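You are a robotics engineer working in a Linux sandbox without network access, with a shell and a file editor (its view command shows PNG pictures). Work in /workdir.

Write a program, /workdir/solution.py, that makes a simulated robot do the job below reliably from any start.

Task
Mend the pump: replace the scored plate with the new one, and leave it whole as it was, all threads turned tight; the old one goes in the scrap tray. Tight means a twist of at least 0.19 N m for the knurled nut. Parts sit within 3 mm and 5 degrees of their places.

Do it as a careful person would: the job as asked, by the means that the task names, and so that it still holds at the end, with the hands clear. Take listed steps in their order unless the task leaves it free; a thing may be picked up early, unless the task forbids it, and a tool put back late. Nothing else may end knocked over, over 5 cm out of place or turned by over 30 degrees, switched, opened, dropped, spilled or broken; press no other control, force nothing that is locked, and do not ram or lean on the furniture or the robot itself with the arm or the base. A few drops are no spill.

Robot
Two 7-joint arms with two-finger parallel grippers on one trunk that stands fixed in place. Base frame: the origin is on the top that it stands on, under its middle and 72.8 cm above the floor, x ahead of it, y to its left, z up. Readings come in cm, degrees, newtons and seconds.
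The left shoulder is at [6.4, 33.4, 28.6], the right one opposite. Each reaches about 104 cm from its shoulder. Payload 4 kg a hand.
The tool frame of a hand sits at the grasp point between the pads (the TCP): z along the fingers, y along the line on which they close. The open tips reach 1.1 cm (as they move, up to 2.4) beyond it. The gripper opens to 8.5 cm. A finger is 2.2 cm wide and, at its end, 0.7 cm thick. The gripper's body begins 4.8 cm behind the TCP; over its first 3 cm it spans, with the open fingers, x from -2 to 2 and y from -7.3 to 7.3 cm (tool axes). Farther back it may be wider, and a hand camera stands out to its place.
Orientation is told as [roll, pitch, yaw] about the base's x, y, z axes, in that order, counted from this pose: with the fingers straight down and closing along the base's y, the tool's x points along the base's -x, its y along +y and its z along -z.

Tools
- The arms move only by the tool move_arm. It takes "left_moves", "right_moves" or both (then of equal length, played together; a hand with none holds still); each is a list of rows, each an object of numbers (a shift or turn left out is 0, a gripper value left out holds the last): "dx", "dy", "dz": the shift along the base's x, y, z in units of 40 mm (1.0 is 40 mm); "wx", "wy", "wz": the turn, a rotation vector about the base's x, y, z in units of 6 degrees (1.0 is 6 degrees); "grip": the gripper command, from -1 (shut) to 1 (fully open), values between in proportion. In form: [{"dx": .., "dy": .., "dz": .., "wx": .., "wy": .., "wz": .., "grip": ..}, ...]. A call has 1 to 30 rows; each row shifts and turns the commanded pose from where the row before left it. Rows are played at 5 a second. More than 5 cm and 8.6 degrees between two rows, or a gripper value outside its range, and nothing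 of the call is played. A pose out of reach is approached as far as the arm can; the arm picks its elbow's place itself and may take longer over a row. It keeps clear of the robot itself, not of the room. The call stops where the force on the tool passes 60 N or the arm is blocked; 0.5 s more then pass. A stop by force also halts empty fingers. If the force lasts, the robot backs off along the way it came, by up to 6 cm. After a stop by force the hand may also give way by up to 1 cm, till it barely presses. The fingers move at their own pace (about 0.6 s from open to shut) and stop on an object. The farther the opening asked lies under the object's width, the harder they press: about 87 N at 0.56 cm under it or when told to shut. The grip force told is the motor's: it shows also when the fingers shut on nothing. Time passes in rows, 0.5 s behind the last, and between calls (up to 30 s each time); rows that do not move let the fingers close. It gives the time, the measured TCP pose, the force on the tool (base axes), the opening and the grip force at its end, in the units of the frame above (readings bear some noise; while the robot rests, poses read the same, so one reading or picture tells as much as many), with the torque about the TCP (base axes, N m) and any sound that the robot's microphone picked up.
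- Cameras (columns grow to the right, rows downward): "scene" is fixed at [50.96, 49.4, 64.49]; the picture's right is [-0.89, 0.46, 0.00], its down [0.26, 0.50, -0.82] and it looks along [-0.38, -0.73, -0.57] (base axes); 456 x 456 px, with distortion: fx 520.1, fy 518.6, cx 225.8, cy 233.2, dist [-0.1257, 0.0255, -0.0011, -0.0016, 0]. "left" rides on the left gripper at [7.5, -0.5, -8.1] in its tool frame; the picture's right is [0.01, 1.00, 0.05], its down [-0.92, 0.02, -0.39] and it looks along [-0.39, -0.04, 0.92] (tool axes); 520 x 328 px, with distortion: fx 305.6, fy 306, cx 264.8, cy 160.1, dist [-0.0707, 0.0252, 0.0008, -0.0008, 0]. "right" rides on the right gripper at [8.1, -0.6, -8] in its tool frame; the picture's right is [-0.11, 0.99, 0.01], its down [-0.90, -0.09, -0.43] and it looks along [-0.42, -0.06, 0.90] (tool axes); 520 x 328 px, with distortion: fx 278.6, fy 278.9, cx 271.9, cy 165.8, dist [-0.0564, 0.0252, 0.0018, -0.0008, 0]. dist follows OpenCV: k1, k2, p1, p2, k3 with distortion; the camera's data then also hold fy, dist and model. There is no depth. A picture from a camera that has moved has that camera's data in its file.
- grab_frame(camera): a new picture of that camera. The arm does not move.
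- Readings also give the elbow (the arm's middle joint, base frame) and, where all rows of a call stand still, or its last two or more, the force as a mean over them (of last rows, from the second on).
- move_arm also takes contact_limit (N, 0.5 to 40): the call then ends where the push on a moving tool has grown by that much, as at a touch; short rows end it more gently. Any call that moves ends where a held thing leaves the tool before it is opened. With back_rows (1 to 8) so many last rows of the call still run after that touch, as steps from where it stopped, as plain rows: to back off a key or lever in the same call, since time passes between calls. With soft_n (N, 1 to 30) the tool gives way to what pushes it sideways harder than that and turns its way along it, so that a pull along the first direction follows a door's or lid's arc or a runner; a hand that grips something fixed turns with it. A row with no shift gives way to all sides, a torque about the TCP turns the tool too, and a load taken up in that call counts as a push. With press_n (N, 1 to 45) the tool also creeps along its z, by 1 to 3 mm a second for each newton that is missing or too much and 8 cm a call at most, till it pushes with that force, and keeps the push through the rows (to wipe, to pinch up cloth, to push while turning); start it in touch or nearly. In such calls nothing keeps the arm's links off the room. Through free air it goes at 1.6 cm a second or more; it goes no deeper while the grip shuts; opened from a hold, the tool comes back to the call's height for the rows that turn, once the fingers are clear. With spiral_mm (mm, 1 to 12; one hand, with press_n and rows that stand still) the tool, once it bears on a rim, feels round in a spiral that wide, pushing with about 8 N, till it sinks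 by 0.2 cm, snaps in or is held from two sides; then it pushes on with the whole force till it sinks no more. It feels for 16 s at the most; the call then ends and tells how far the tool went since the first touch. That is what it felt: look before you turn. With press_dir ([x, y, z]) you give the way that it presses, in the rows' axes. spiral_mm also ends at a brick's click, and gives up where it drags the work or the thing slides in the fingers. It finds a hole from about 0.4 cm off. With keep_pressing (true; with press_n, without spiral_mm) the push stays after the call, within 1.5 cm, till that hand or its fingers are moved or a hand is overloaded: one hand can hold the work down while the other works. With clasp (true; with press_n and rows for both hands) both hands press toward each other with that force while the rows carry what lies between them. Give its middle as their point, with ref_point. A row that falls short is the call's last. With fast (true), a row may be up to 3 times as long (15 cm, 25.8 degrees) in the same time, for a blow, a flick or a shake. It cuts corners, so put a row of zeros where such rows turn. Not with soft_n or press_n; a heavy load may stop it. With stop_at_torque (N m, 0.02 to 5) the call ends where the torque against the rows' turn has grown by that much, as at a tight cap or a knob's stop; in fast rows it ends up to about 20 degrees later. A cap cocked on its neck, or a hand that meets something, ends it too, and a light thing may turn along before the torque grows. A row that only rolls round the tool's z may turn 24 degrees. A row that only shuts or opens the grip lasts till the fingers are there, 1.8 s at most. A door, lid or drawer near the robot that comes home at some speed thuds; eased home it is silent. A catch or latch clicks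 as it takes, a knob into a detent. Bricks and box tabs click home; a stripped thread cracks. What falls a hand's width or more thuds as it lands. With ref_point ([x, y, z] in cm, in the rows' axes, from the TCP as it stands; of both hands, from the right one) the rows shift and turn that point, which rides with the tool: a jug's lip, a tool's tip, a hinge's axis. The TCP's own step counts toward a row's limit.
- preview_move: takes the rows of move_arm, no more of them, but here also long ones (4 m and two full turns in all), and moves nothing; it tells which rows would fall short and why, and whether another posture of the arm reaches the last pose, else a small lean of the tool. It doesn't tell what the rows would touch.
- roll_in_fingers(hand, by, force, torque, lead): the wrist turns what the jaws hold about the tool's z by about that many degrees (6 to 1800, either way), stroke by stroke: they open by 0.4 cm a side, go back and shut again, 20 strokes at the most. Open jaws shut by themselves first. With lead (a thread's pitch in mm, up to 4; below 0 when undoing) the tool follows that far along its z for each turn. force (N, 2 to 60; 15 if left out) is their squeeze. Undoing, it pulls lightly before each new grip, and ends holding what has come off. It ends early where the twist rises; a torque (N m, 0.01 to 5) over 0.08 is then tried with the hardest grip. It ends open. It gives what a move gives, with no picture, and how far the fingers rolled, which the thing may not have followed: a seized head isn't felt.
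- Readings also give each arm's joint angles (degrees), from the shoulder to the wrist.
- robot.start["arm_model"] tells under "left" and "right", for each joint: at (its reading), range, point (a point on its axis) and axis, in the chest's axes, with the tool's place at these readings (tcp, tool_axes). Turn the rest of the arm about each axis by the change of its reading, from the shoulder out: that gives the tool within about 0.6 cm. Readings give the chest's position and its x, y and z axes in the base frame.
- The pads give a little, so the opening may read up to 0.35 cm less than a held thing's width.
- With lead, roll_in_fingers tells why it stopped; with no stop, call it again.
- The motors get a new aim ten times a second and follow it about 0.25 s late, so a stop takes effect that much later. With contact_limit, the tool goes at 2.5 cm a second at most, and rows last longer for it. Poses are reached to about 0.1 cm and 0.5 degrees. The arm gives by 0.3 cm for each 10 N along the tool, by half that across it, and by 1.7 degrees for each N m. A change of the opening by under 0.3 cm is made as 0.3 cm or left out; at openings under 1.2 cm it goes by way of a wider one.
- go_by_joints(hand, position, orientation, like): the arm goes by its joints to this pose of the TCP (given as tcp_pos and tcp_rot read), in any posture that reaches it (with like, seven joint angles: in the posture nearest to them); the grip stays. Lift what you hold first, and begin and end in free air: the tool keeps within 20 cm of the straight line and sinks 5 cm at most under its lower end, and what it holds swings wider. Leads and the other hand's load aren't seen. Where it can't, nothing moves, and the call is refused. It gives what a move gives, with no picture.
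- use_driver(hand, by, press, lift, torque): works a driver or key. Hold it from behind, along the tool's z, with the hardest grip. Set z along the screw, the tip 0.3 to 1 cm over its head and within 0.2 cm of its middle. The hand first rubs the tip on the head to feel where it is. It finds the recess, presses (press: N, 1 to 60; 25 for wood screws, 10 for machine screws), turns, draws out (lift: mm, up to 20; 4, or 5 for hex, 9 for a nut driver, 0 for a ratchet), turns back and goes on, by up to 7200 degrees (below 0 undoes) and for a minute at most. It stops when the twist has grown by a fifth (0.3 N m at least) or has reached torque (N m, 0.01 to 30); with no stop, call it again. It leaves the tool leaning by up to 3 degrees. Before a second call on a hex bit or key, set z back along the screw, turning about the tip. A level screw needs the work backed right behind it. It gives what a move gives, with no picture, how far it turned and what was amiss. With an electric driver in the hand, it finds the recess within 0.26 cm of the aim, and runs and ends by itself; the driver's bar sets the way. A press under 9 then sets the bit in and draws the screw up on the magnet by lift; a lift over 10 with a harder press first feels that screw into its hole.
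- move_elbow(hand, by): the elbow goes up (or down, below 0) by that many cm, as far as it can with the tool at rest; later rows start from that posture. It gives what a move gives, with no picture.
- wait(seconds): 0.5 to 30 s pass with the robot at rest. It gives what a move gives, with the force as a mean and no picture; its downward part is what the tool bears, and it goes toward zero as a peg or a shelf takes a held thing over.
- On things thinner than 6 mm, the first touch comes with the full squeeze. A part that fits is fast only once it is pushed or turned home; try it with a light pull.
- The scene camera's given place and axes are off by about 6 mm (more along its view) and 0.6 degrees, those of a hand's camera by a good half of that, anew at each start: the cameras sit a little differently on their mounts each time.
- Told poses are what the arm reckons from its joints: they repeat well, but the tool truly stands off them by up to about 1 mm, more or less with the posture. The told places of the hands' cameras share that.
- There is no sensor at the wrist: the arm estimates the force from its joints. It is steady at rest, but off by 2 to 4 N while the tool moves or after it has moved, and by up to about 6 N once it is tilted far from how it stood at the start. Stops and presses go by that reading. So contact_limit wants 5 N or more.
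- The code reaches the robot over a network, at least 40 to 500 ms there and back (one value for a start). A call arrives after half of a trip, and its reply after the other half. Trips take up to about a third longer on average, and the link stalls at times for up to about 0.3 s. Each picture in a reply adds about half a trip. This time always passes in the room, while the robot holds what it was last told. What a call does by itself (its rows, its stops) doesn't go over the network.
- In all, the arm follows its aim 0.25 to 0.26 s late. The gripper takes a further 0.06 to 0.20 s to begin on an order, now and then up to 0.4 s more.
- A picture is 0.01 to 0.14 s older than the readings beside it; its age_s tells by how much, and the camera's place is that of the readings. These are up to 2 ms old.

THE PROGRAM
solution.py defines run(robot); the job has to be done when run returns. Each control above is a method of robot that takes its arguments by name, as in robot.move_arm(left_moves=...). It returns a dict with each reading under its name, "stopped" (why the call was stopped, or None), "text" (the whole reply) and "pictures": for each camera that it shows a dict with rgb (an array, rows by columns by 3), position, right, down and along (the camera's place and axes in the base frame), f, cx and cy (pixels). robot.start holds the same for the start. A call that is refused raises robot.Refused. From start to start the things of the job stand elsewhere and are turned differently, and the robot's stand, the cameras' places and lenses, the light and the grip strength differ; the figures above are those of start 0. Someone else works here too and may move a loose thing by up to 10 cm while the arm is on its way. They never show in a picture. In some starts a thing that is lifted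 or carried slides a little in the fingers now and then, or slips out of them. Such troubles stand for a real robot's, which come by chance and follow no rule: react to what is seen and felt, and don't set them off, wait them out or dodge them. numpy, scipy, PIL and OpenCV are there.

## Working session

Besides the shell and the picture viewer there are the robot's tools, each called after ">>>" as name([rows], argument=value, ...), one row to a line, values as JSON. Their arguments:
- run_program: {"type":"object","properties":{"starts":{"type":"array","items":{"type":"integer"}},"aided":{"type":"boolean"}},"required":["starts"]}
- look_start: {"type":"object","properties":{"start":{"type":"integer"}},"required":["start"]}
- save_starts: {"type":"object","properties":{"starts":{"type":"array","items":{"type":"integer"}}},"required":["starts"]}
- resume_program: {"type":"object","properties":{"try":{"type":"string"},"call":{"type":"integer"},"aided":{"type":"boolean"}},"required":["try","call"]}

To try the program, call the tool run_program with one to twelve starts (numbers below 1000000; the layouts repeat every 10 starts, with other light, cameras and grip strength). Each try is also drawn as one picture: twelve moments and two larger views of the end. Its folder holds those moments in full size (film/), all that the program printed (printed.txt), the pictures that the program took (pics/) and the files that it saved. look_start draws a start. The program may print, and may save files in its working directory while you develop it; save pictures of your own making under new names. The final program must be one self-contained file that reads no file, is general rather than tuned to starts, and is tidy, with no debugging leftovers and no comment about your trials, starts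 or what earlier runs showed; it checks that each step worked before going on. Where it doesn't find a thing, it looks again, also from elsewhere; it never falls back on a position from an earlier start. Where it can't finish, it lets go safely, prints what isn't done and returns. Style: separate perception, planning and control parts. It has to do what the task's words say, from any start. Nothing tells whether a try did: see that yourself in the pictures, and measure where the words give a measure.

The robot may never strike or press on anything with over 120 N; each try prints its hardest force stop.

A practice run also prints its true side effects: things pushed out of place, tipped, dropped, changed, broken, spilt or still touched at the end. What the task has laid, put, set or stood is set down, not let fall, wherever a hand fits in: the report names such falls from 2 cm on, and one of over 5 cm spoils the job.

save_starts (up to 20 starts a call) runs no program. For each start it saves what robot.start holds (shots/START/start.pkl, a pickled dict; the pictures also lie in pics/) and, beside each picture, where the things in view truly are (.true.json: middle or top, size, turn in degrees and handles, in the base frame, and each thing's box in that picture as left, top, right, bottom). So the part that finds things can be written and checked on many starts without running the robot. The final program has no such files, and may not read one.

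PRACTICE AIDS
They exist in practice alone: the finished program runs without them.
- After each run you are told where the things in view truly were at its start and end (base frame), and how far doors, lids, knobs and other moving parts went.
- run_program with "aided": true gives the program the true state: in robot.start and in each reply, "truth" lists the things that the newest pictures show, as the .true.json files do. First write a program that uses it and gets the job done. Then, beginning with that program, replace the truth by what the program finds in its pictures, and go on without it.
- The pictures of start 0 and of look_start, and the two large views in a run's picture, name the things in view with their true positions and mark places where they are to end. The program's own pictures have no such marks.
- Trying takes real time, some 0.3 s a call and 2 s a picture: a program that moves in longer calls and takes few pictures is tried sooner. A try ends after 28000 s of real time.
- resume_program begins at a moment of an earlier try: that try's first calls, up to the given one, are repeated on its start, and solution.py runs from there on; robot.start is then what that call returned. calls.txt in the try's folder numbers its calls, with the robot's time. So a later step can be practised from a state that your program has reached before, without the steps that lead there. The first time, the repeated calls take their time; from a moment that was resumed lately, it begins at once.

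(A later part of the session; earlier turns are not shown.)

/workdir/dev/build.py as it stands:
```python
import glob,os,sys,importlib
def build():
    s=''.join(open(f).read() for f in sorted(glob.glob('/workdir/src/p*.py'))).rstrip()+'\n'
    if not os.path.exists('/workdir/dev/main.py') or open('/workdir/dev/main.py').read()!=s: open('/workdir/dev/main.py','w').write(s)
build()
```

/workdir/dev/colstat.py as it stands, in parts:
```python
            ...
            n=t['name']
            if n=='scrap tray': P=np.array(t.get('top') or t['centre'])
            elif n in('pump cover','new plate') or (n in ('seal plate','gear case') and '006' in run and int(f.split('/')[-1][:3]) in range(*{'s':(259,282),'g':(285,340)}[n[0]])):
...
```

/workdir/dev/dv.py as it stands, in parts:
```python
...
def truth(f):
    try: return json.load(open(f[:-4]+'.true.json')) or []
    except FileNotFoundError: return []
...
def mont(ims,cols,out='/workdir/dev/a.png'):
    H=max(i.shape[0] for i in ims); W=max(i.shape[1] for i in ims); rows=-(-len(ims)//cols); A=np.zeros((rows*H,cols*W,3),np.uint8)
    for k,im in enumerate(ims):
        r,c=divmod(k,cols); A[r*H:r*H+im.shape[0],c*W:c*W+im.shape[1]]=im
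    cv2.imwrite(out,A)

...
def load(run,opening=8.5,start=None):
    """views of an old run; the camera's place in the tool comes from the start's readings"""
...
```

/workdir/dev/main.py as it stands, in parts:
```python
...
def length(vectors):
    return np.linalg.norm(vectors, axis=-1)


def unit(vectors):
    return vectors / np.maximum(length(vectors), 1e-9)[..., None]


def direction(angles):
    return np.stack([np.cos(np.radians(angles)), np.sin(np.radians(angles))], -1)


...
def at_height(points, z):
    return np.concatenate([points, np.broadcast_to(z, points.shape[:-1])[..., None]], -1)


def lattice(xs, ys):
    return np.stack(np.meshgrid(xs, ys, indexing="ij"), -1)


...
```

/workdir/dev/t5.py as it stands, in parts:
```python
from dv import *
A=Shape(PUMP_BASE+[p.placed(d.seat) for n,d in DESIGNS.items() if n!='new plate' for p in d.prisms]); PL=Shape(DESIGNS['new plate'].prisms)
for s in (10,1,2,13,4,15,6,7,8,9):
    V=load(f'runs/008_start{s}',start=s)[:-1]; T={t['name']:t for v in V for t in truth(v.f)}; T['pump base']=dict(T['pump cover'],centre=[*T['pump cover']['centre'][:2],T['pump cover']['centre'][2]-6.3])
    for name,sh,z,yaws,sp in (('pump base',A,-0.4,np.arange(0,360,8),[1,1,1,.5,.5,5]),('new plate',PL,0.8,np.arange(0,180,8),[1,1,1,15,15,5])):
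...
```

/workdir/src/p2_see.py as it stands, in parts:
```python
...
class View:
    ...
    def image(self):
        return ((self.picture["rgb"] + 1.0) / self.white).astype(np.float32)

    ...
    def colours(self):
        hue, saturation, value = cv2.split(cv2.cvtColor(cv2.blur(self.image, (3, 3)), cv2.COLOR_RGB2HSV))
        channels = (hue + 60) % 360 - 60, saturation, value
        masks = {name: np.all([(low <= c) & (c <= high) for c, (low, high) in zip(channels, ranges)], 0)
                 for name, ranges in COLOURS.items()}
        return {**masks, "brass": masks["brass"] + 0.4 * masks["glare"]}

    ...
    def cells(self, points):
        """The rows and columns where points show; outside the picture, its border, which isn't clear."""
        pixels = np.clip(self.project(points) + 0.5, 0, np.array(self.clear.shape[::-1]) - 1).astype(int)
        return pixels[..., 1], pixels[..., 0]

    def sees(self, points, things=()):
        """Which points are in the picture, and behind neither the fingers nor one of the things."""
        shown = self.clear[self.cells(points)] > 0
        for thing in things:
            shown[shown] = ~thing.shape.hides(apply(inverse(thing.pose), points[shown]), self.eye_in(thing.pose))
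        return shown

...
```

View /workdir/dev/a.png

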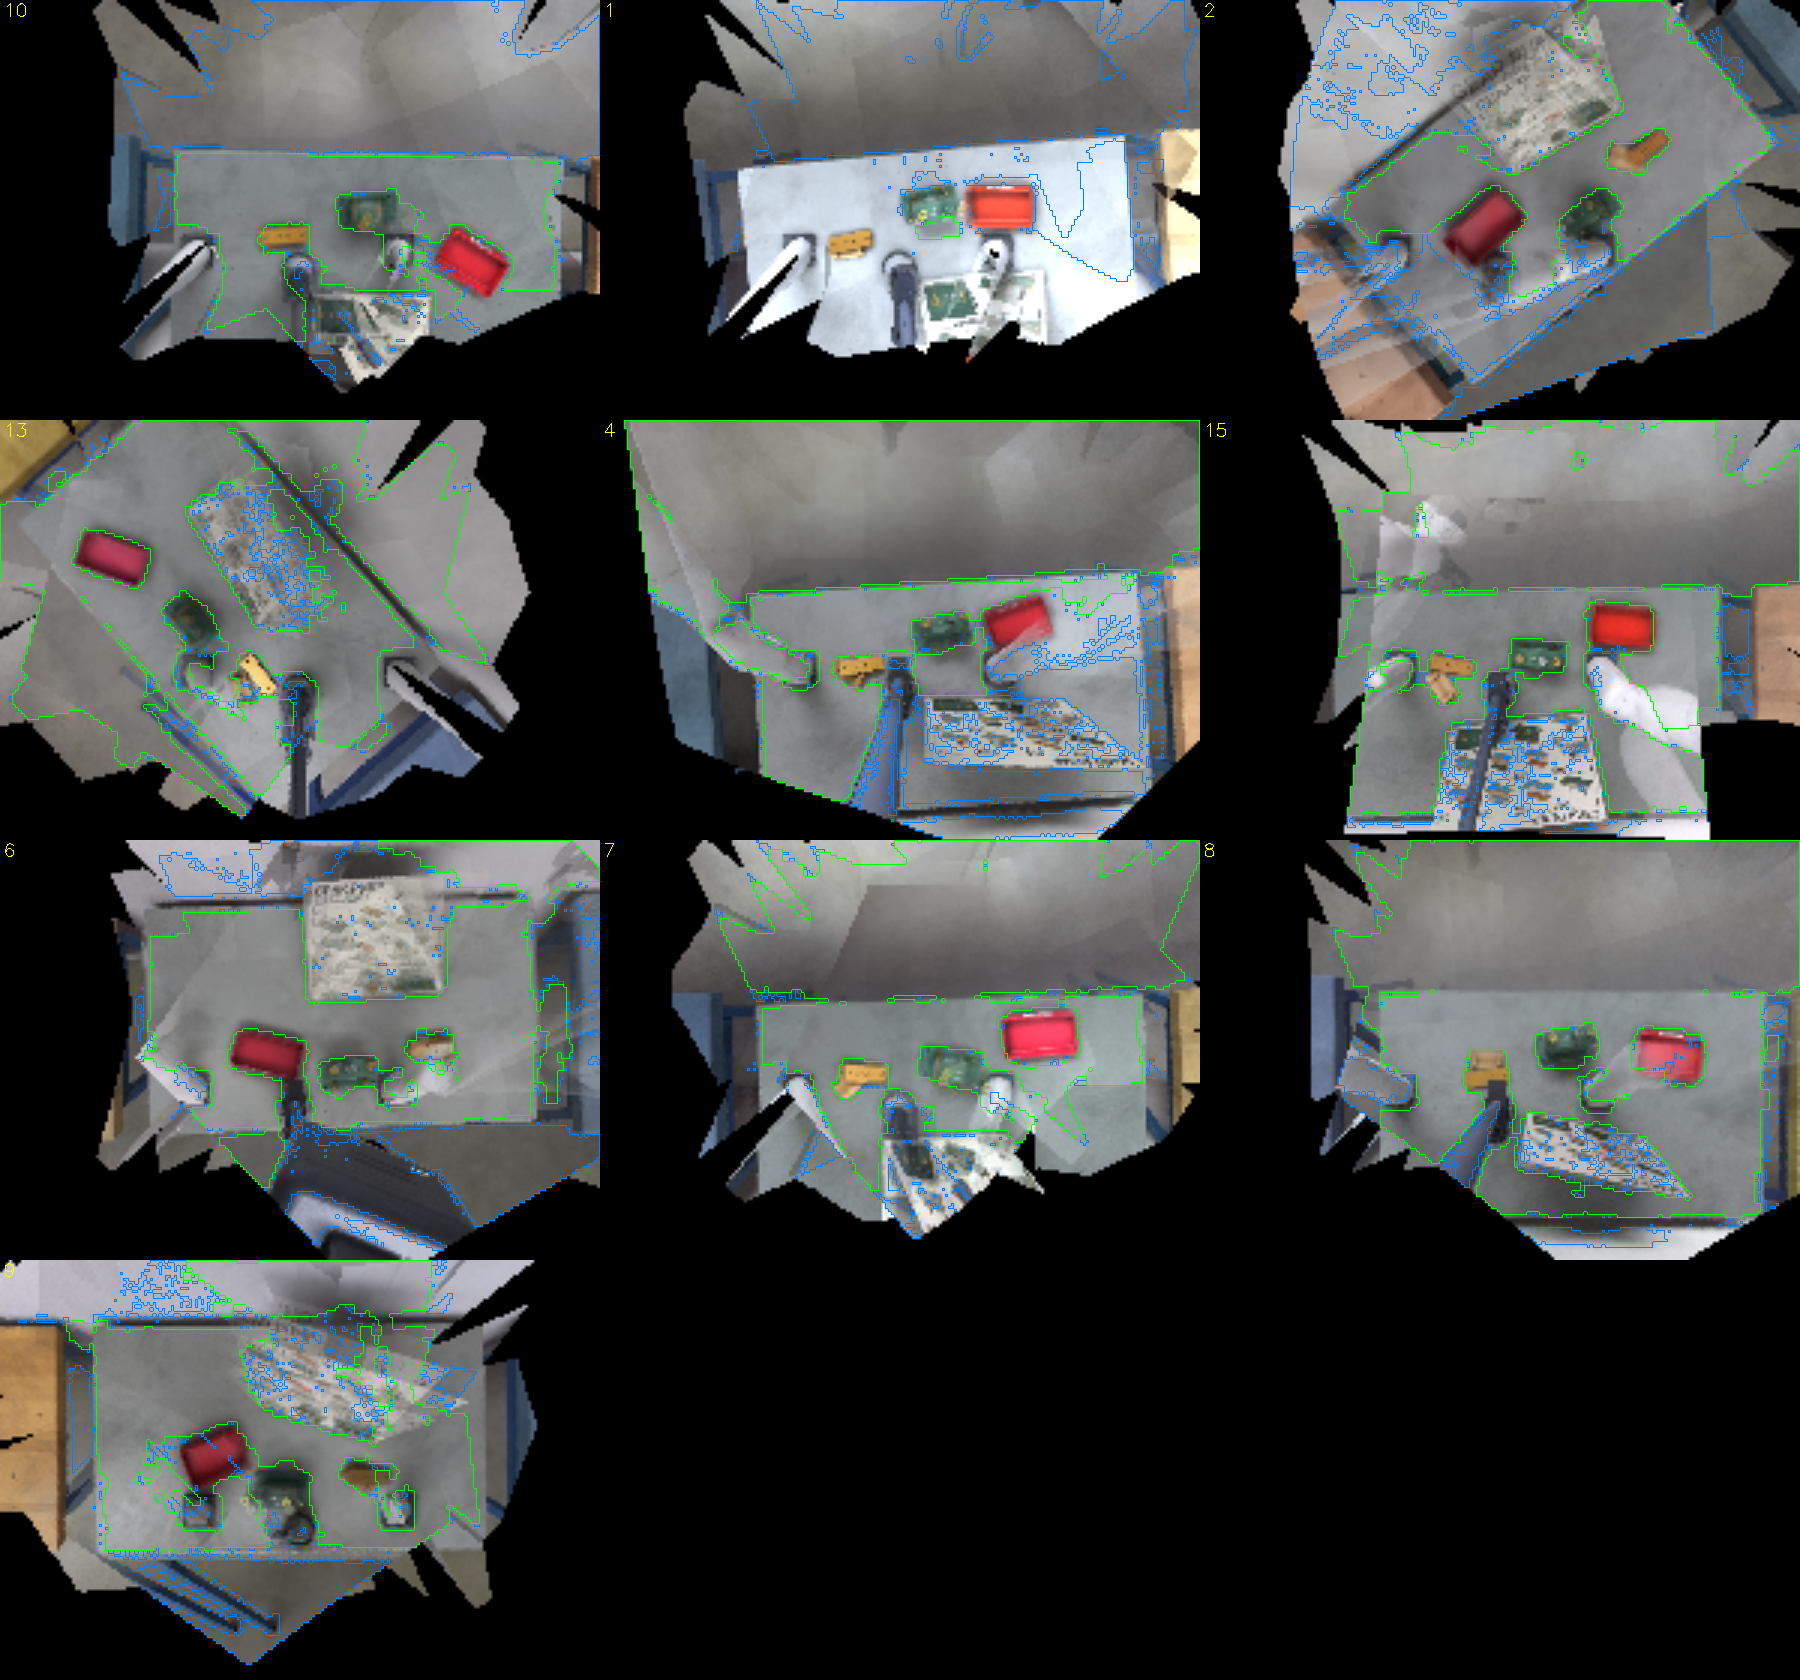

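```bash
cd /workdir && cat > dev/t6.py <<'E'
from dv import *
G=lattice(np.arange(-50,90.),np.arange(-100,100.))
def plain(v):
    g=cv2.GaussianBlur(np.log(v.image+0.1),(0,0),1.3)
    gx,gy=(cv2.Sobel(g,-1,dx,1-dx)/8 for dx in (1,0))
    gx,gy=(a-cv2.GaussianBlur(a,(0,0),4) for a in (gx,gy))
    m=np.sqrt((gx**2+gy**2).sum(2)); med=np.percentile(m,30); thr=max(0.005,3.5*med)
    lab,n=ndimage.label(m>thr,np.ones((3,3))); sz=np.bincount(lab.ravel()); edge=(sz>90)[lab]&(lab>0)
    val=v.image.mean(2)
    return v.colours['grey']&~edge&(val>0.4)&(val<1.7),med
ims=[]
for s in (10,1,2,13,4,15,6,7,8,9):
    V=load(f'runs/008_start{s}',start=s); T={t['name']:t for v in V for t in truth(v.f)}; z=T['pump cover']['centre'][2]-6.85
    F=at_height(lattice(np.arange(8,25,2.),np.arange(-45,46,2.)),0).reshape(-1,3)
    for cam in ('left','right','scene'):
        px=np.vstack([v.picture['rgb'][v.cells(F[v.sees(F)])] for v in V if v.cam==cam])+1.; px=px[px.min(1)>0.7*px.max(1)]
        W=np.median(px/px.mean(1,keepdims=True),0)*np.median(px.mean(1))
        for v in V:
            if v.cam==cam: v.white=W
    V=[v for v in V if v.cam!='scene']+V[-1:]
    P=at_height(G,z); seen=np.array([v.sees(P)&(unit(v.eye-P)[...,2]>0.5) for v in V]); R=[plain(v) for v in V]
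    pl=np.array([r[0][v.cells(P)] for v,r in zip(V,R)])&seen
    w=np.array([unit(v.eye-P)[...,2]**12 for v in V])*seen; mos=np.array([v.image[v.cells(P)] for v in V]); mos=(mos*w[...,None]).sum(0)/(w.sum(0)[...,None]+1e-9)
    share=pl.sum(0)/(seen.sum(0)+0.3)
    ok=(pl.sum(0)>=2)&(share>=0.4); op=ndimage.binary_opening(ok,np.ones((3,3)))
    c0=np.array(T['pump cover']['centre'][:2]); anch=np.array([c0,T['scrap tray']['centre'][:2],T['new plate']['centre'][:2],(6,33),(6,-33),(0,0)])
    low=ndimage.minimum_filter(share,2)
    for a in range(0,360,2):
        out=G@direction(a)-(anch@direction(a)).max()-4; band=(np.abs((G-c0)@direction(a+90))<35)&(out>0)
        b=out[band].astype(int); prof=np.bincount(b,low[band])/np.maximum(np.bincount(b),1)
        op&=out<np.argmax(np.r_[prof,0]<0.45)
    lab,n=ndimage.label(op); d=length(G-c0); c=np.bincount(lab[d<16],minlength=n+1); c[0]=0; bench=(c>40)[lab]
    im=cv2.resize(np.clip(mos*130,0,255).astype(np.uint8)[...,::-1],None,fx=3,fy=3).copy()
    for m,col in((op,(255,128,0)),(bench,(0,255,0))):
        cs,_=cv2.findContours(cv2.resize(m.astype(np.uint8),None,fx=3,fy=3,interpolation=0),cv2.RETR_LIST,cv2.CHAIN_APPROX_NONE); cv2.drawContours(im,cs,-1,col,1)
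    im=im[::-1,::-1].copy(); cv2.putText(im,str(s),(3,16),0,0.6,(0,255,255),1); ims.append(im)
mont(ims[1:],3)
E
python3 dev/t6.py
```

```text
Traceback (most recent call last):
  File "/workdir/dev/t6.py", line 26, in <module>
    c0=np.array(T['pump cover']['centre'][:2]); anch=np.array([c0,T['scrap tray']['centre'][:2],T['new plate']['centre'][:2],(6,33),(6,-33),(0,0)])
                                                                  ~~~~~~~~~~~~~~~^^^^^^^^^^
KeyError: 'centre'
```

View /workdir/dev/a.png

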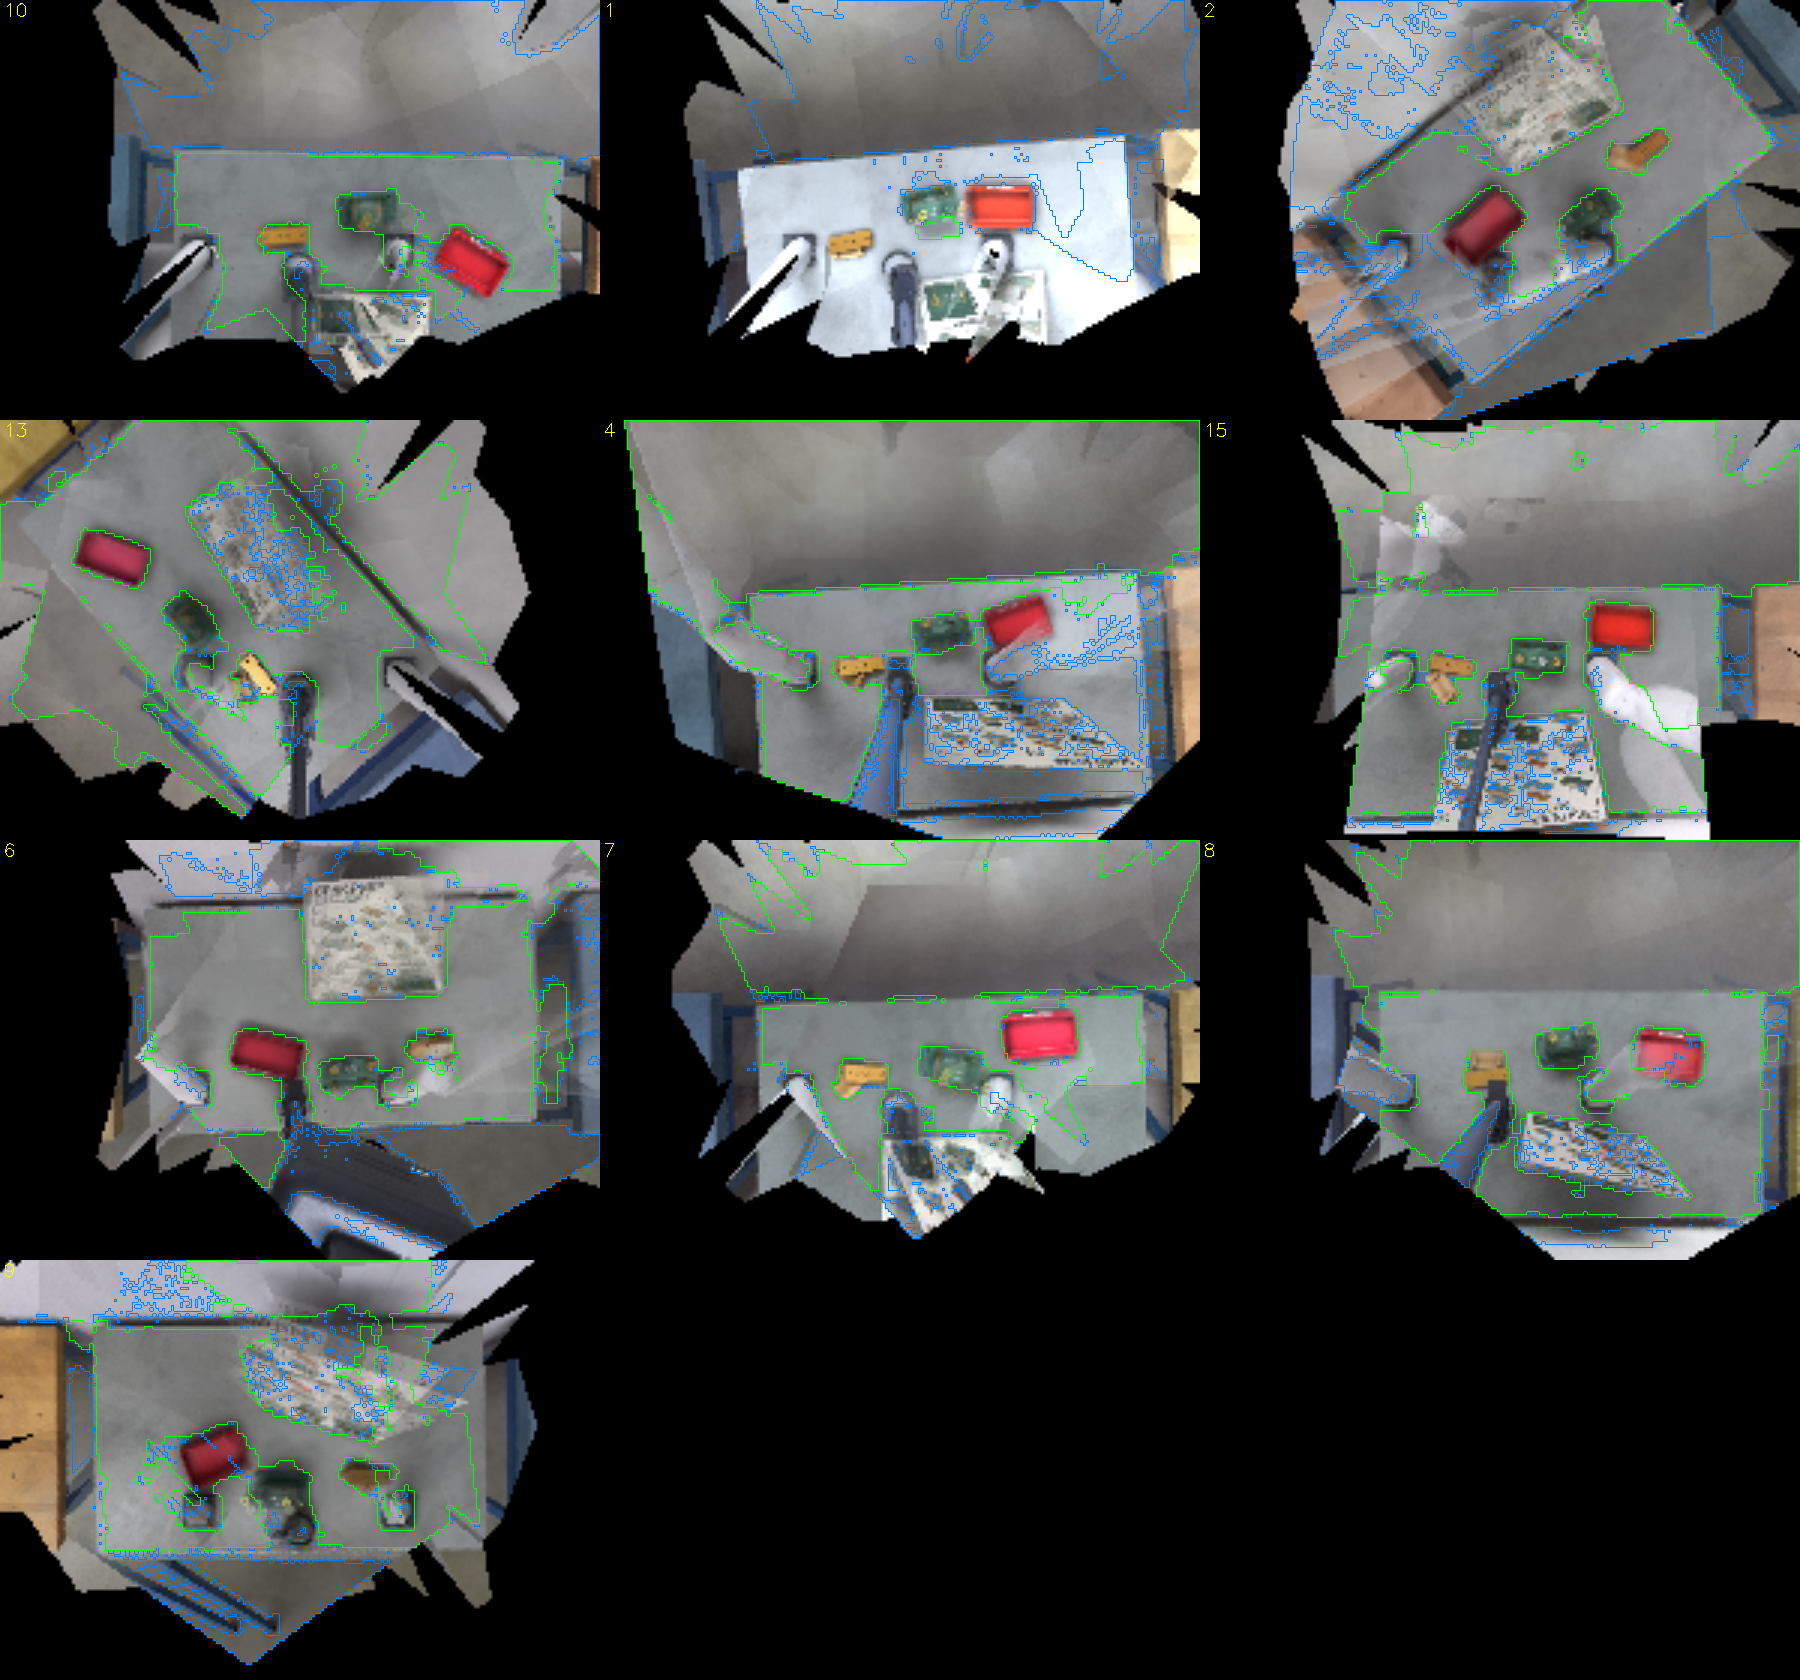

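```bash
cd /workdir && sed -i "s/for t in truth(v.f)}/for t in truth(v.f) if 'centre' in t}/" dev/t6.py && python3 dev/t6.py && echo done
```

```text
Traceback (most recent call last):
  File "/workdir/dev/t6.py", line 26, in <module>
    c0=np.array(T['pump cover']['centre'][:2]); anch=np.array([c0,T['scrap tray']['centre'][:2],T['new plate']['centre'][:2],(6,33),(6,-33),(0,0)])
                                                                  ~^^^^^^^^^^^^^^
KeyError: 'scrap tray'
```

```bash
cd /workdir && sed -i "s/for t in truth(v.f) if 'centre' in t}/for t in truth(v.f)}/; s/T\['scrap tray'\]\['centre'\]/T['scrap tray']['top']/" dev/t6.py && python3 dev/t6.py && echo done
```

```text
done
```

View /workdir/dev/a.png

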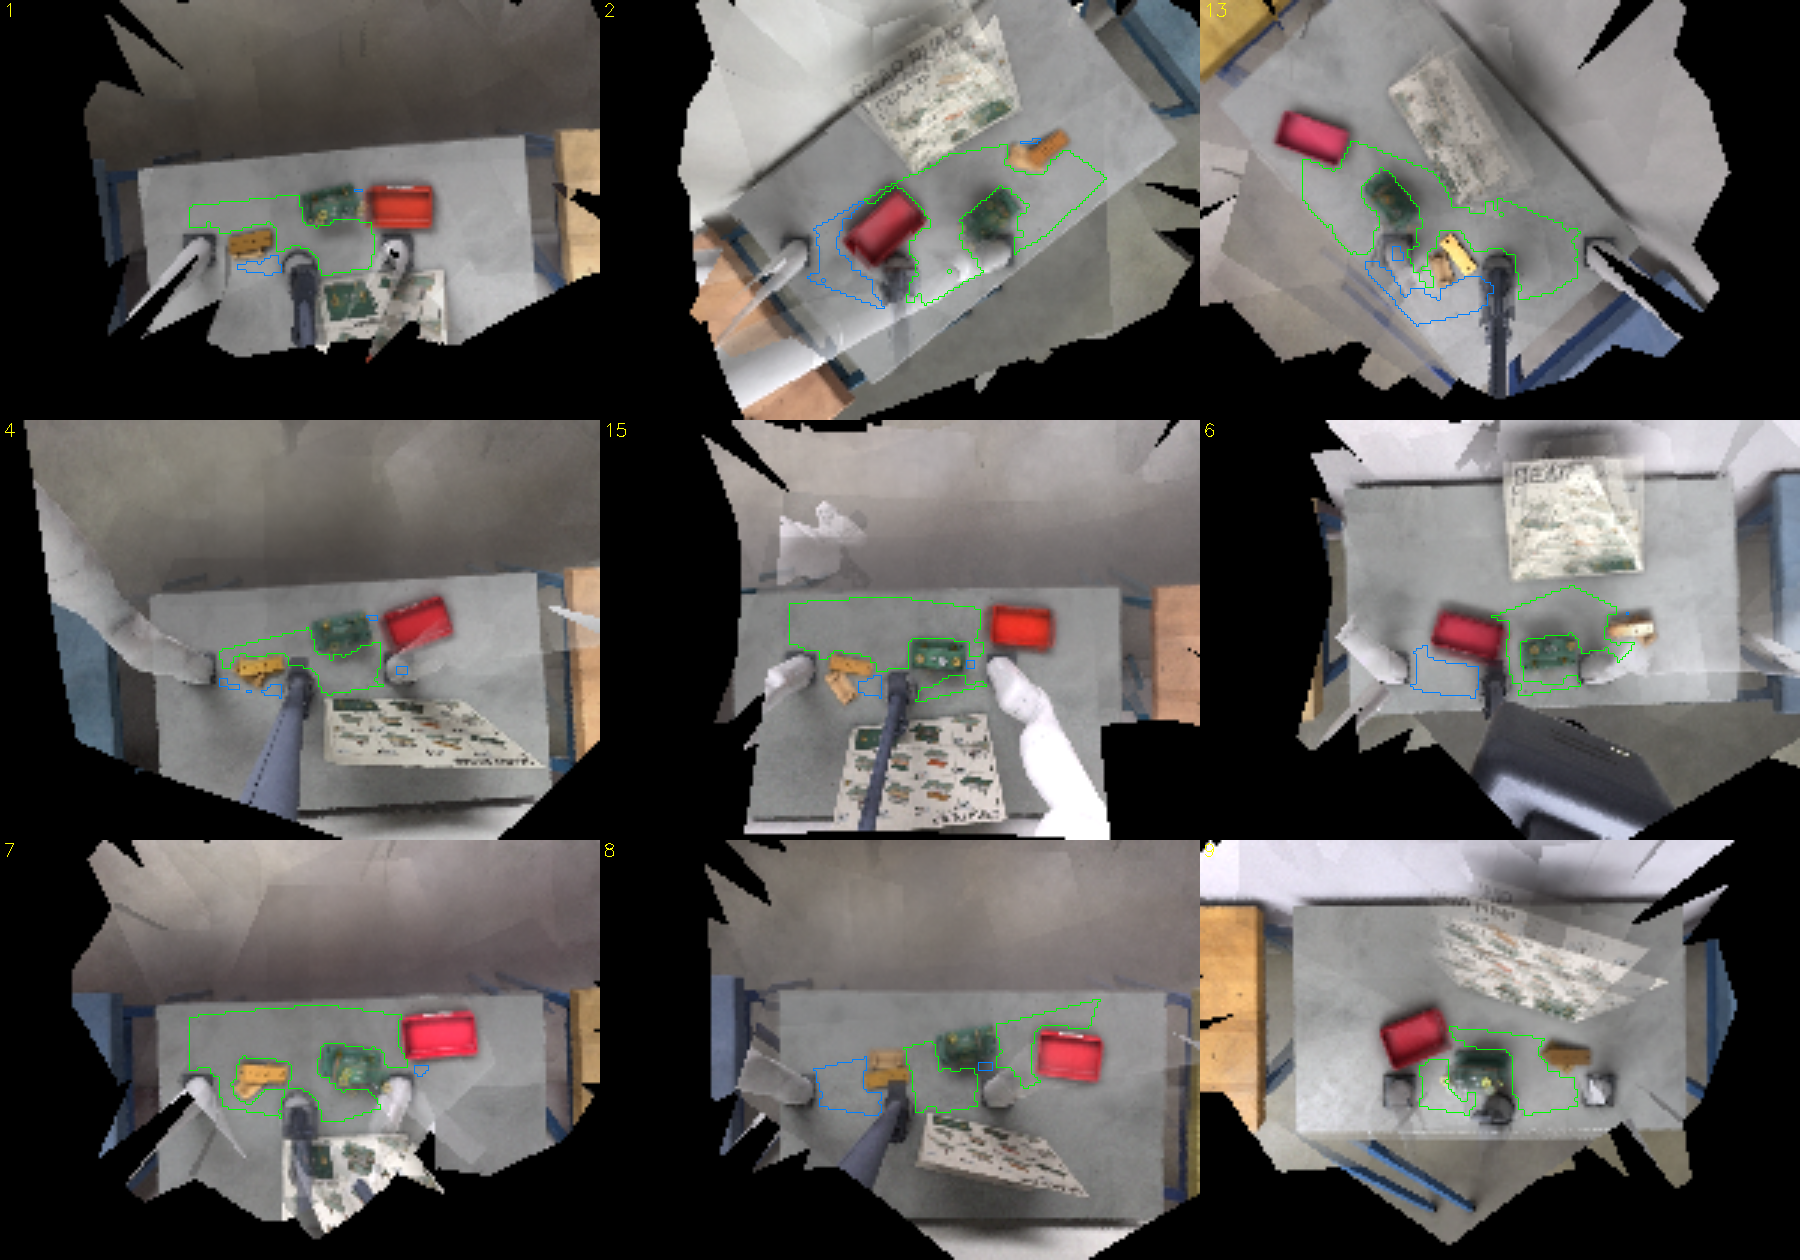

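```bash
cd /workdir && python3 - <<'E'
s=open('dev/t6.py').read()
a=s.index("    low=ndimage"); b=s.index("    lab,n=ndimage.label(op)")
s=s[:a]+'''    sl=np.array([np.gradient(np.log(cv2.GaussianBlur(v.image,(0,0),2.5)[v.cells(P)]+0.1),axis=(0,1)) for v in V])
    inn=ndimage.binary_erosion(seen,np.ones((1,3,3)))
    g=np.ma.median(np.ma.array(sl,mask=np.broadcast_to(~inn[:,None,:,:,None],sl.shape)),0).filled(0)
    L=[]
    for a in range(0,360,1):
        n=direction(a); t=direction(a+90); ac,al=(length(np.tensordot(d,g,1)) for d in (n,t))
        out=G@n-(anch@n).max()-4; e=(ac>0.008)&(ac>3*al)&(out>0)
        prof=np.bincount(out[e].astype(int),minlength=1); L.append((prof.max(),a,prof.argmax(),out))
    for k,(c,a,r,out) in enumerate(L):
        if c>25 and c==max(L[(k+j)%360][0] for j in range(-20,21)):
            print((int(c),a,int(r)),end=' ')
            if c>35: op&=out<r-1
    print(s)
'''+s[b:]
open('dev/t6.py','w').write(s)
E
python3 dev/t6.py
```

```text
(49, 89, 4) (47, 178, 3) (47, 179, 4) (49, 267, 25) (139, 359, 14) 10
(159, 5, 13) (41, 97, 14) (41, 99, 13) (40, 188, 6) (38, 225, 3) (64, 273, 38) 1
(61, 6, 0) (86, 38, 24) (55, 135, 12) (122, 219, 5) (33, 268, 23) (56, 310, 31) 2
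(59, 45, 24) (94, 132, 8) (38, 168, 5) (57, 225, 10) (140, 315, 15) 13
(152, 3, 10) (69, 98, 25) (82, 184, 36) (42, 225, 3) (72, 273, 36) 4
(139, 1, 8) (31, 93, 1) (31, 94, 1) (73, 181, 41) (51, 235, 2) 15
(108, 1, 44) (45, 47, 0) (70, 91, 12) (122, 182, 3) (48, 234, 3) (72, 271, 46) (72, 273, 30) 6
(141, 1, 7) (49, 90, 10) (40, 183, 6) (40, 195, 5) (33, 239, 0) (48, 269, 39) 7
(140, 0, 13) (53, 45, 0) (50, 89, 15) (75, 181, 33) (67, 268, 28) 8
(136, 0, 41) (72, 90, 44) (57, 148, 25) (103, 181, 4) (34, 222, 0) (60, 271, 24) (43, 301, 0) 9
```

View /workdir/dev/a.png

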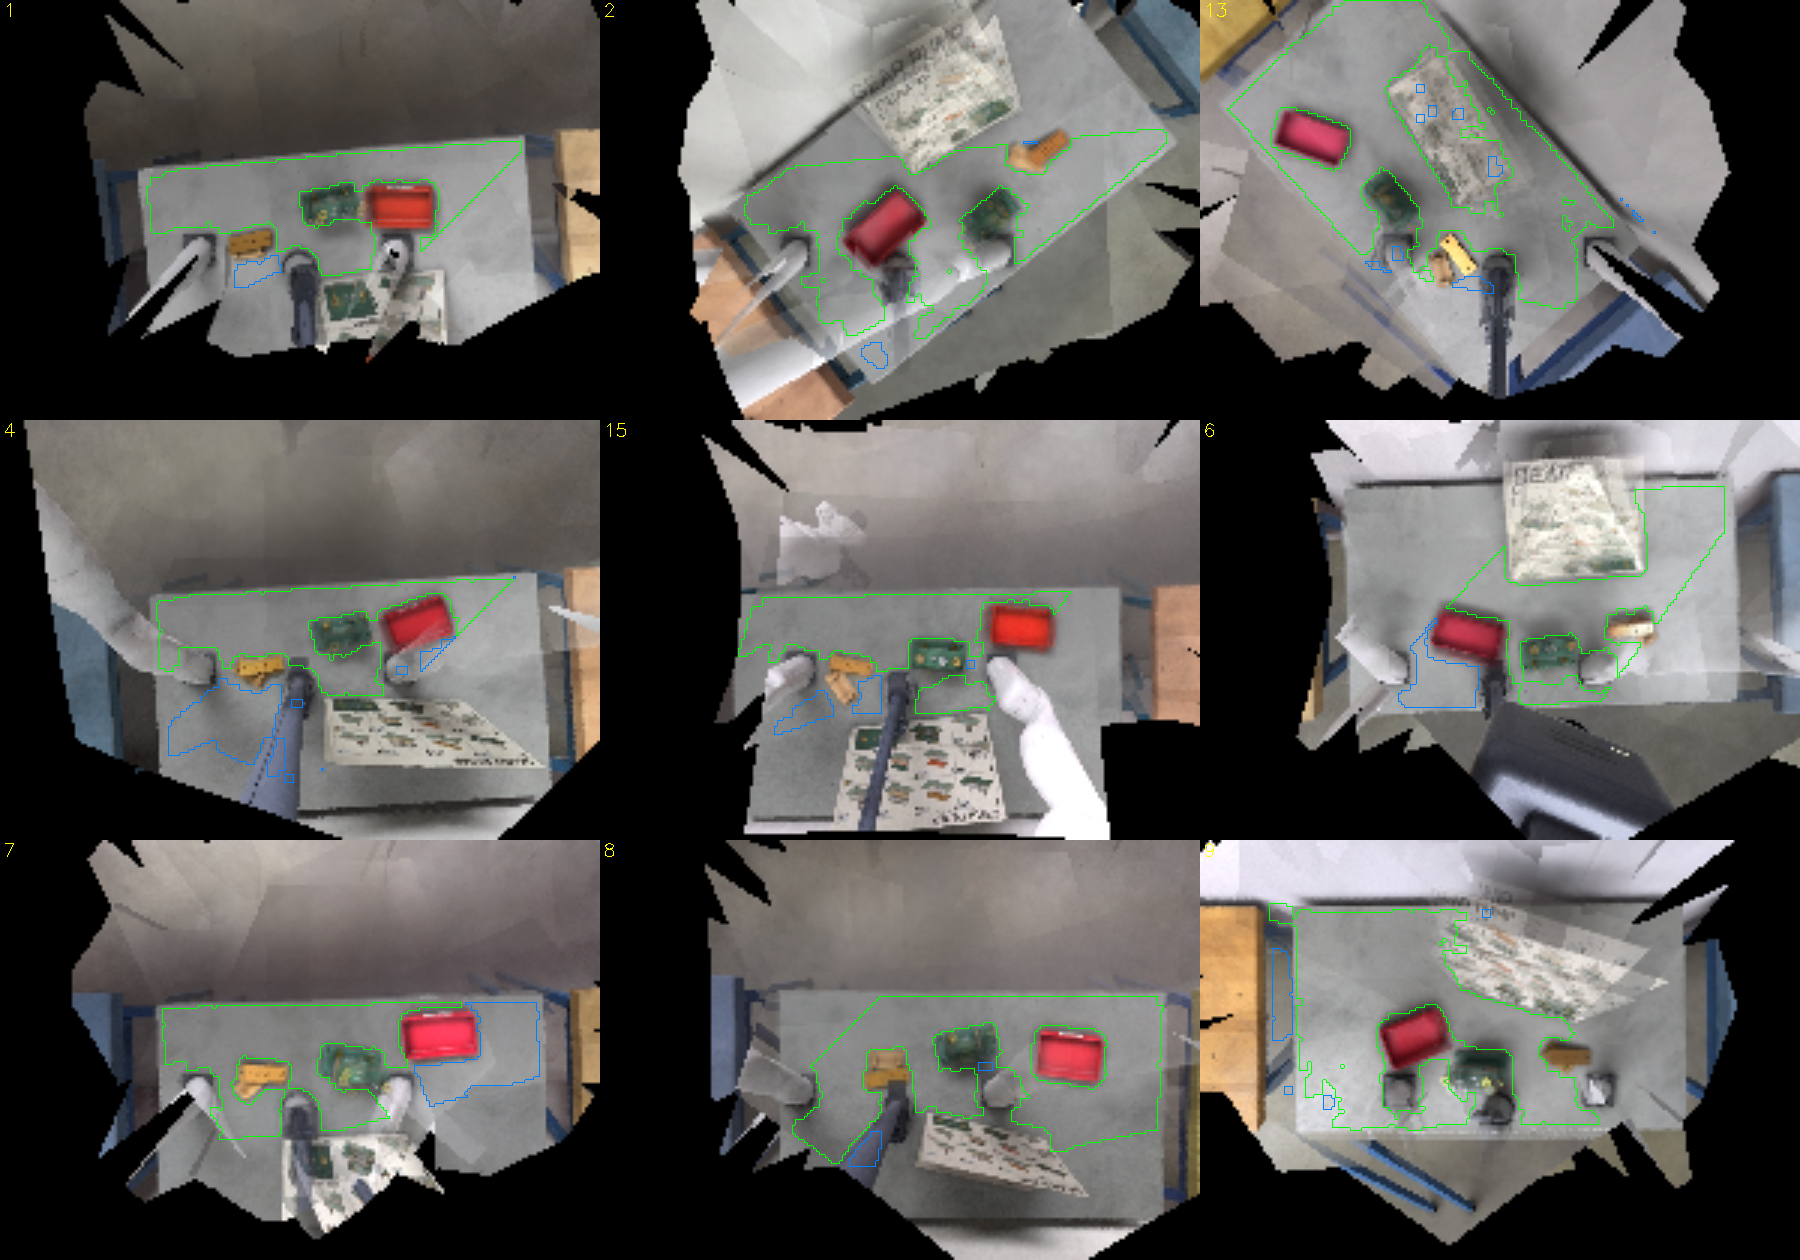

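```bash
cd /workdir && grep -n -B1 -A1 "changed by" runs/014_start0/log.txt | cut -c1-200; grep -B1 go_by runs/008_start6/calls.txt; grep -h "roll_in" runs/013_start*/log.txt | cut -c1-420 | head -8; sed -n 1,60p runs/013_start0/solution.py | cut -c1-220; python3 - <<'E'
import json,glob
for s in range(20):
    T={t['name']:t for f in glob.glob(f'shots/{s}/pics/*.true.json') for t in json.load(open(f))}
    if 'pump cover' in T: print(s,[(n[:5],(T[n]['yaw']-T['pump cover']['yaw']+180)%360-180) for n in('idler gear','shaft coupling','gear case','seal plate') if n in T],end='; ')
E
```

```text
3-502.2 go [ 30.5  -21.     2.11] [30.49, -21.02, 2.16] [0.1, 0.1, 94.0] F [0.1, -0.5, -2.2] M [0.15, -0.15, -0.06] w 5.16 34.1  
4:504.8 rel [30.53, -21.07, 1.48] [0.1, 0.1, 94.0] F [0.7, 0.4, -2.4] M [0.09, -0.11, -0.1] w 5.16 34.7 stopped in row 10 (left hand): the force on the tool changed by as much as was asked; the  
5-506.1 grip 7.2 [30.48, -21.0, 1.49] [0.1, 0.1, 94.0] F [0.8, -1.9, -0.9] M [0.4, -0.1, -0.11] w 7.25 0.1  
--
37-548.8 go [  9.   -13.     1.98] [9.07, -12.99, 1.95] [0.1, 0.2, 93.7] F [0.6, 0.1, -4.2] M [0.18, -0.02, -0.04] w 4.84 42.6  
38:551.3 rel [9.05, -13.02, 1.32] [0.2, 0.2, 93.7] F [0.3, -1.5, 0.3] M [0.81, -0.17, -0.1] w 4.84 42.9 stopped in row 8 (left hand): the force on the tool changed by as much as was asked; the c 
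39-552.8 grip 6.8 [9.05, -13.03, 1.32] [0.1, 0.2, 93.7] F [-1.0, -1.8, -1.2] M [0.36, -0.22, -0.05] w 6.84 0.0  
14 16.1 s grab_frame
15 19.1 s go_by_joints
import sys; sys.path.insert(0,'/workdir/dev')
from xl import *
def run(robot):
    sys.stdout=open('log.txt','w',buffering=1); t0=time.time()
    x=X(robot,'left')
    x.go([24,-12,22],turn=94); x.shot()
    nuts=[v for k,v in x.truth.items() if k.startswith('knurled')]
    n=max(nuts,key=lambda t:t['centre'][1]); c=np.array(n['centre']); print(n)
    zb=n['foot_top_z'][0]; z=zb+0.35+tip(2.7)
    x.go([c[0],c[1],15],turn=80,width=3.7); yaw=x.rpy[2]
    x.go([c[0],c[1],z],yaw); x.go([c[0],c[1],z],yaw); print('Z M0',x.r['left_moment'][2])
    def nut(tag):
        r0=x.r; r=x.shot(); print('Z',tag,'yaw',r0['left_tcp_rot'][2],'z',r0['left_tcp_pos'][2],'Fz',r0['left_ft_force'][2],'Mz',r0['left_moment'][2],'g',r0['left_gripper_force'],[t['yaw'] for t in r['truth'] if t['name'
    x.grip(2.3); x.roll(-200,dz=-0.07,step=8.5); nut('free'); x.grip(3.7); x.roll(200,step=8.5); x.grip(2.3)
    r=x.roll(-240,step=8.5,press_n=10,stop_at_torque=0.25); nut('run')
    x.call('wait',seconds=0.5); nut('wait'); x.grip(3.7); nut('open'); x.rel([0,0,1]); nut('up1'); x.go([c[0],c[1],z]); x.grip(0); nut('shut')
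    for press in (12,12,12,20,20,20,35,35):
        x.roll(-7,step=2,press_n=press); nut(press)
    x.grip(3.7); x.rel([0,0,10]); nut('end')
    print('Z real',time.time()-t0)Traceback (most recent call last):
  File "<stdin>", line 3, in <module>
TypeError: string indices must be integers, not 'str'
```

```bash
cd /workdir && for r in runs/013_start{0,20,40,60}; do echo $r; grep "^Z" $r/log.txt | cut -c1-110 | sed -n '3p;7,16p'; done; grep -h "roll_in" runs/012_start*/log.txt | cut -c1-300 | head -6;  grep -h "roll_in" runs/012_start0/solution.py | cut -c1-250; python3 - <<'E'
import json,glob
for s in range(20):
    T={}
    for f in glob.glob(f'shots/{s}/pics/*.true.json'):
        j=json.load(open(f)); j=[v for v in j.values() if isinstance(v,list) and v and isinstance(v[0],dict)] if isinstance(j,dict) else [j]
        for l in j: T.update({t['name']:t for t in l})
    if 'pump cover' in T: print(s,[(T[n]['yaw']-T['pump cover']['yaw']+180)%360-180 for n in('idler gear','shaft coupling','gear case','seal plate') if n in T],end='; ')
E
```

```text
runs/013_start0
Z run yaw 157.4 z 9.57 Fz 0.7 Mz 0.06 g 45.9 [84.0] 94.0 : the torque grew by t 
Z shut yaw 157.6 z 9.61 Fz 2.7 Mz 0.24 g 86.6 [84.0] 94.0  
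Z 12 yaw 150.9 z 9.6 Fz 14.2 Mz 0.3 g 87.0 [77.0] 94.0  
Z 12 yaw 144.1 z 9.59 Fz 13.1 Mz 0.07 g 86.5 [71.0] 94.0  
Z 12 yaw 137.4 z 9.58 Fz 14.3 Mz 0.52 g 87.1 [64.0] 94.0  
Z 20 yaw 130.9 z 9.57 Fz 21.0 Mz 0.69 g 86.5 [59.0] 94.0  
Z 20 yaw 123.8 z 9.52 Fz 19.6 Mz 0.61 g 86.3 [57.0] 94.0  
Z 20 yaw 116.5 z 9.47 Fz 19.6 Mz 0.57 g 86.3 [56.0] 94.0  
Z 35 yaw 109.9 z 9.39 Fz 33.0 Mz 0.77 g 86.2 [56.0] 94.0  
Z 35 yaw 102.7 z 9.27 Fz 35.7 Mz 0.62 g 86.9 [55.0] 94.0  
Z end yaw 101.5 z 17.38 Fz -1.4 Mz -0.06 g 0.1 [54.0] 94.0  
runs/013_start20
Z run yaw 146.1 z 9.36 Fz 0.5 Mz -0.04 g 22.3 [90.0] 94.0 : the torque grew by t 
Z shut yaw 146.1 z 9.63 Fz 2.1 Mz 0.28 g 45.7 [90.0] 94.0  
Z 12 yaw 139.7 z 9.63 Fz 10.2 Mz 0.27 g 46.1 [83.0] 94.0  
Z 12 yaw 132.7 z 9.61 Fz 12.3 Mz 0.42 g 45.7 [77.0] 94.0  
Z 12 yaw 126.1 z 9.57 Fz 11.1 Mz 0.39 g 46.2 [74.0] 94.0  
Z 20 yaw 118.2 z 9.32 Fz 17.2 Mz 0.16 g 46.2 [74.0] 94.0  
Z 20 yaw 111.5 z 9.16 Fz 19.5 Mz 0.19 g 45.6 [71.0] 94.0  
Z 20 yaw 104.3 z 9.15 Fz 20.2 Mz 0.38 g 45.9 [65.0] 94.0  
Z 35 yaw 97.8 z 9.13 Fz 35.3 Mz 0.23 g 45.9 [65.0] 94.0  
Z 35 yaw 90.5 z 9.13 Fz 34.0 Mz 0.36 g 46.6 [58.0] 94.0  
Z end yaw 90.0 z 17.18 Fz -0.6 Mz -0.04 g 0.0 [58.0] 94.0  
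runs/013_start40
Z run yaw 150.4 z 9.65 Fz -3.3 Mz -0.29 g 48.3 [78.0] 94.0 : the torque grew by t 
Z shut yaw 150.6 z 9.67 Fz 3.7 Mz 0.11 g 95.4 [78.0] 94.0  
Z 12 yaw 144.1 z 9.68 Fz 10.9 Mz -0.04 g 95.7 [71.0] 92.0  
Z 12 yaw 137.1 z 9.67 Fz 12.3 Mz 0.38 g 95.3 [64.0] 89.0  
Z 12 yaw 130.0 z 9.66 Fz 14.1 Mz 0.29 g 95.9 [57.0] 85.0  
Z 20 yaw 123.2 z 9.65 Fz 19.4 Mz 0.02 g 96.2 [50.0] 80.0  
Z 20 yaw 116.1 z 9.64 Fz 19.6 Mz 0.12 g 95.9 [43.0] 75.0  
Z 20 yaw 109.1 z 9.62 Fz 20.5 Mz 0.41 g 96.1 [37.0] 69.0  
Z 35 yaw 102.5 z 9.61 Fz 35.6 Mz 0.24 g 96.3 [30.0] 65.0  
Z 35 yaw 95.4 z 9.6 Fz 33.6 Mz 0.41 g 95.6 [23.0] 60.0  
Z end yaw 94.7 z 17.29 Fz -1.0 Mz -0.03 g 0.2 [23.0] 60.0  
runs/013_start60
Z run yaw 125.7 z 9.13 Fz 0.7 Mz 0.13 g 20.4 [72.0] 94.0 : the torque grew by t 
Z shut yaw 125.9 z 9.66 Fz -0.4 Mz 0.24 g 48.7 [72.0] 94.0  
Z 12 yaw 119.5 z 9.56 Fz 11.5 Mz 0.27 g 49.2 [71.0] 94.0  
Z 12 yaw 112.2 z 9.47 Fz 11.7 Mz 0.23 g 48.8 [71.0] 94.0  
Z 12 yaw 105.3 z 9.41 Fz 11.3 Mz 0.18 g 48.8 [71.0] 94.0  
Z 20 yaw 98.2 z 9.24 Fz 18.5 Mz 0.27 g 48.9 [71.0] 94.0  
Z 20 yaw 91.3 z 9.15 Fz 19.1 Mz 0.19 g 49.1 [67.0] 94.0  
Z 20 yaw 84.3 z 9.15 Fz 18.9 Mz 0.31 g 48.8 [65.0] 94.0  
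Z 35 yaw 77.4 z 9.14 Fz 33.1 Mz 0.35 g 49.3 [65.0] 94.0  
Z 35 yaw 70.7 z 9.15 Fz 36.3 Mz 0.54 g 49.1 [64.0] 94.0  
Z end yaw 69.8 z 17.1 Fz 2.5 Mz -0.15 g 0.0 [64.0] 94.0  
0 [18.0, 0.0, 0.0, 0.0]; 1 [0.0, 0.0, 0.0]; 2 [18.0, 0.0, 0.0, 0.0]; 4 [0.0, 0.0]; 5 [0.0, 0.0]; 6 [18.0, 0.0, 0.0]; 7 [0.0, 0.0, 0.0]; 8 [0.0, 0.0]; 9 [0.0, 0.0, 0.0]; 10 [18.0, 0.0, 0.0, 0.0]; 11 [18.0, 0.0, 0.0]; 12 [18.0, 0.0, 0.0, 0.0]; 13 [0.0, 0.0, 0.0]; 14 [0.0, 0.0]; 15 [18.0, 0.0, 0.0]; 16 [0.0, 0.0, 0.0]; 17 [0.0, 0.0, 0.0]; 18 [0.0, 0.0, 0.0]; 19 [18.0, 0.0, 0.0, 0.0]; 
```

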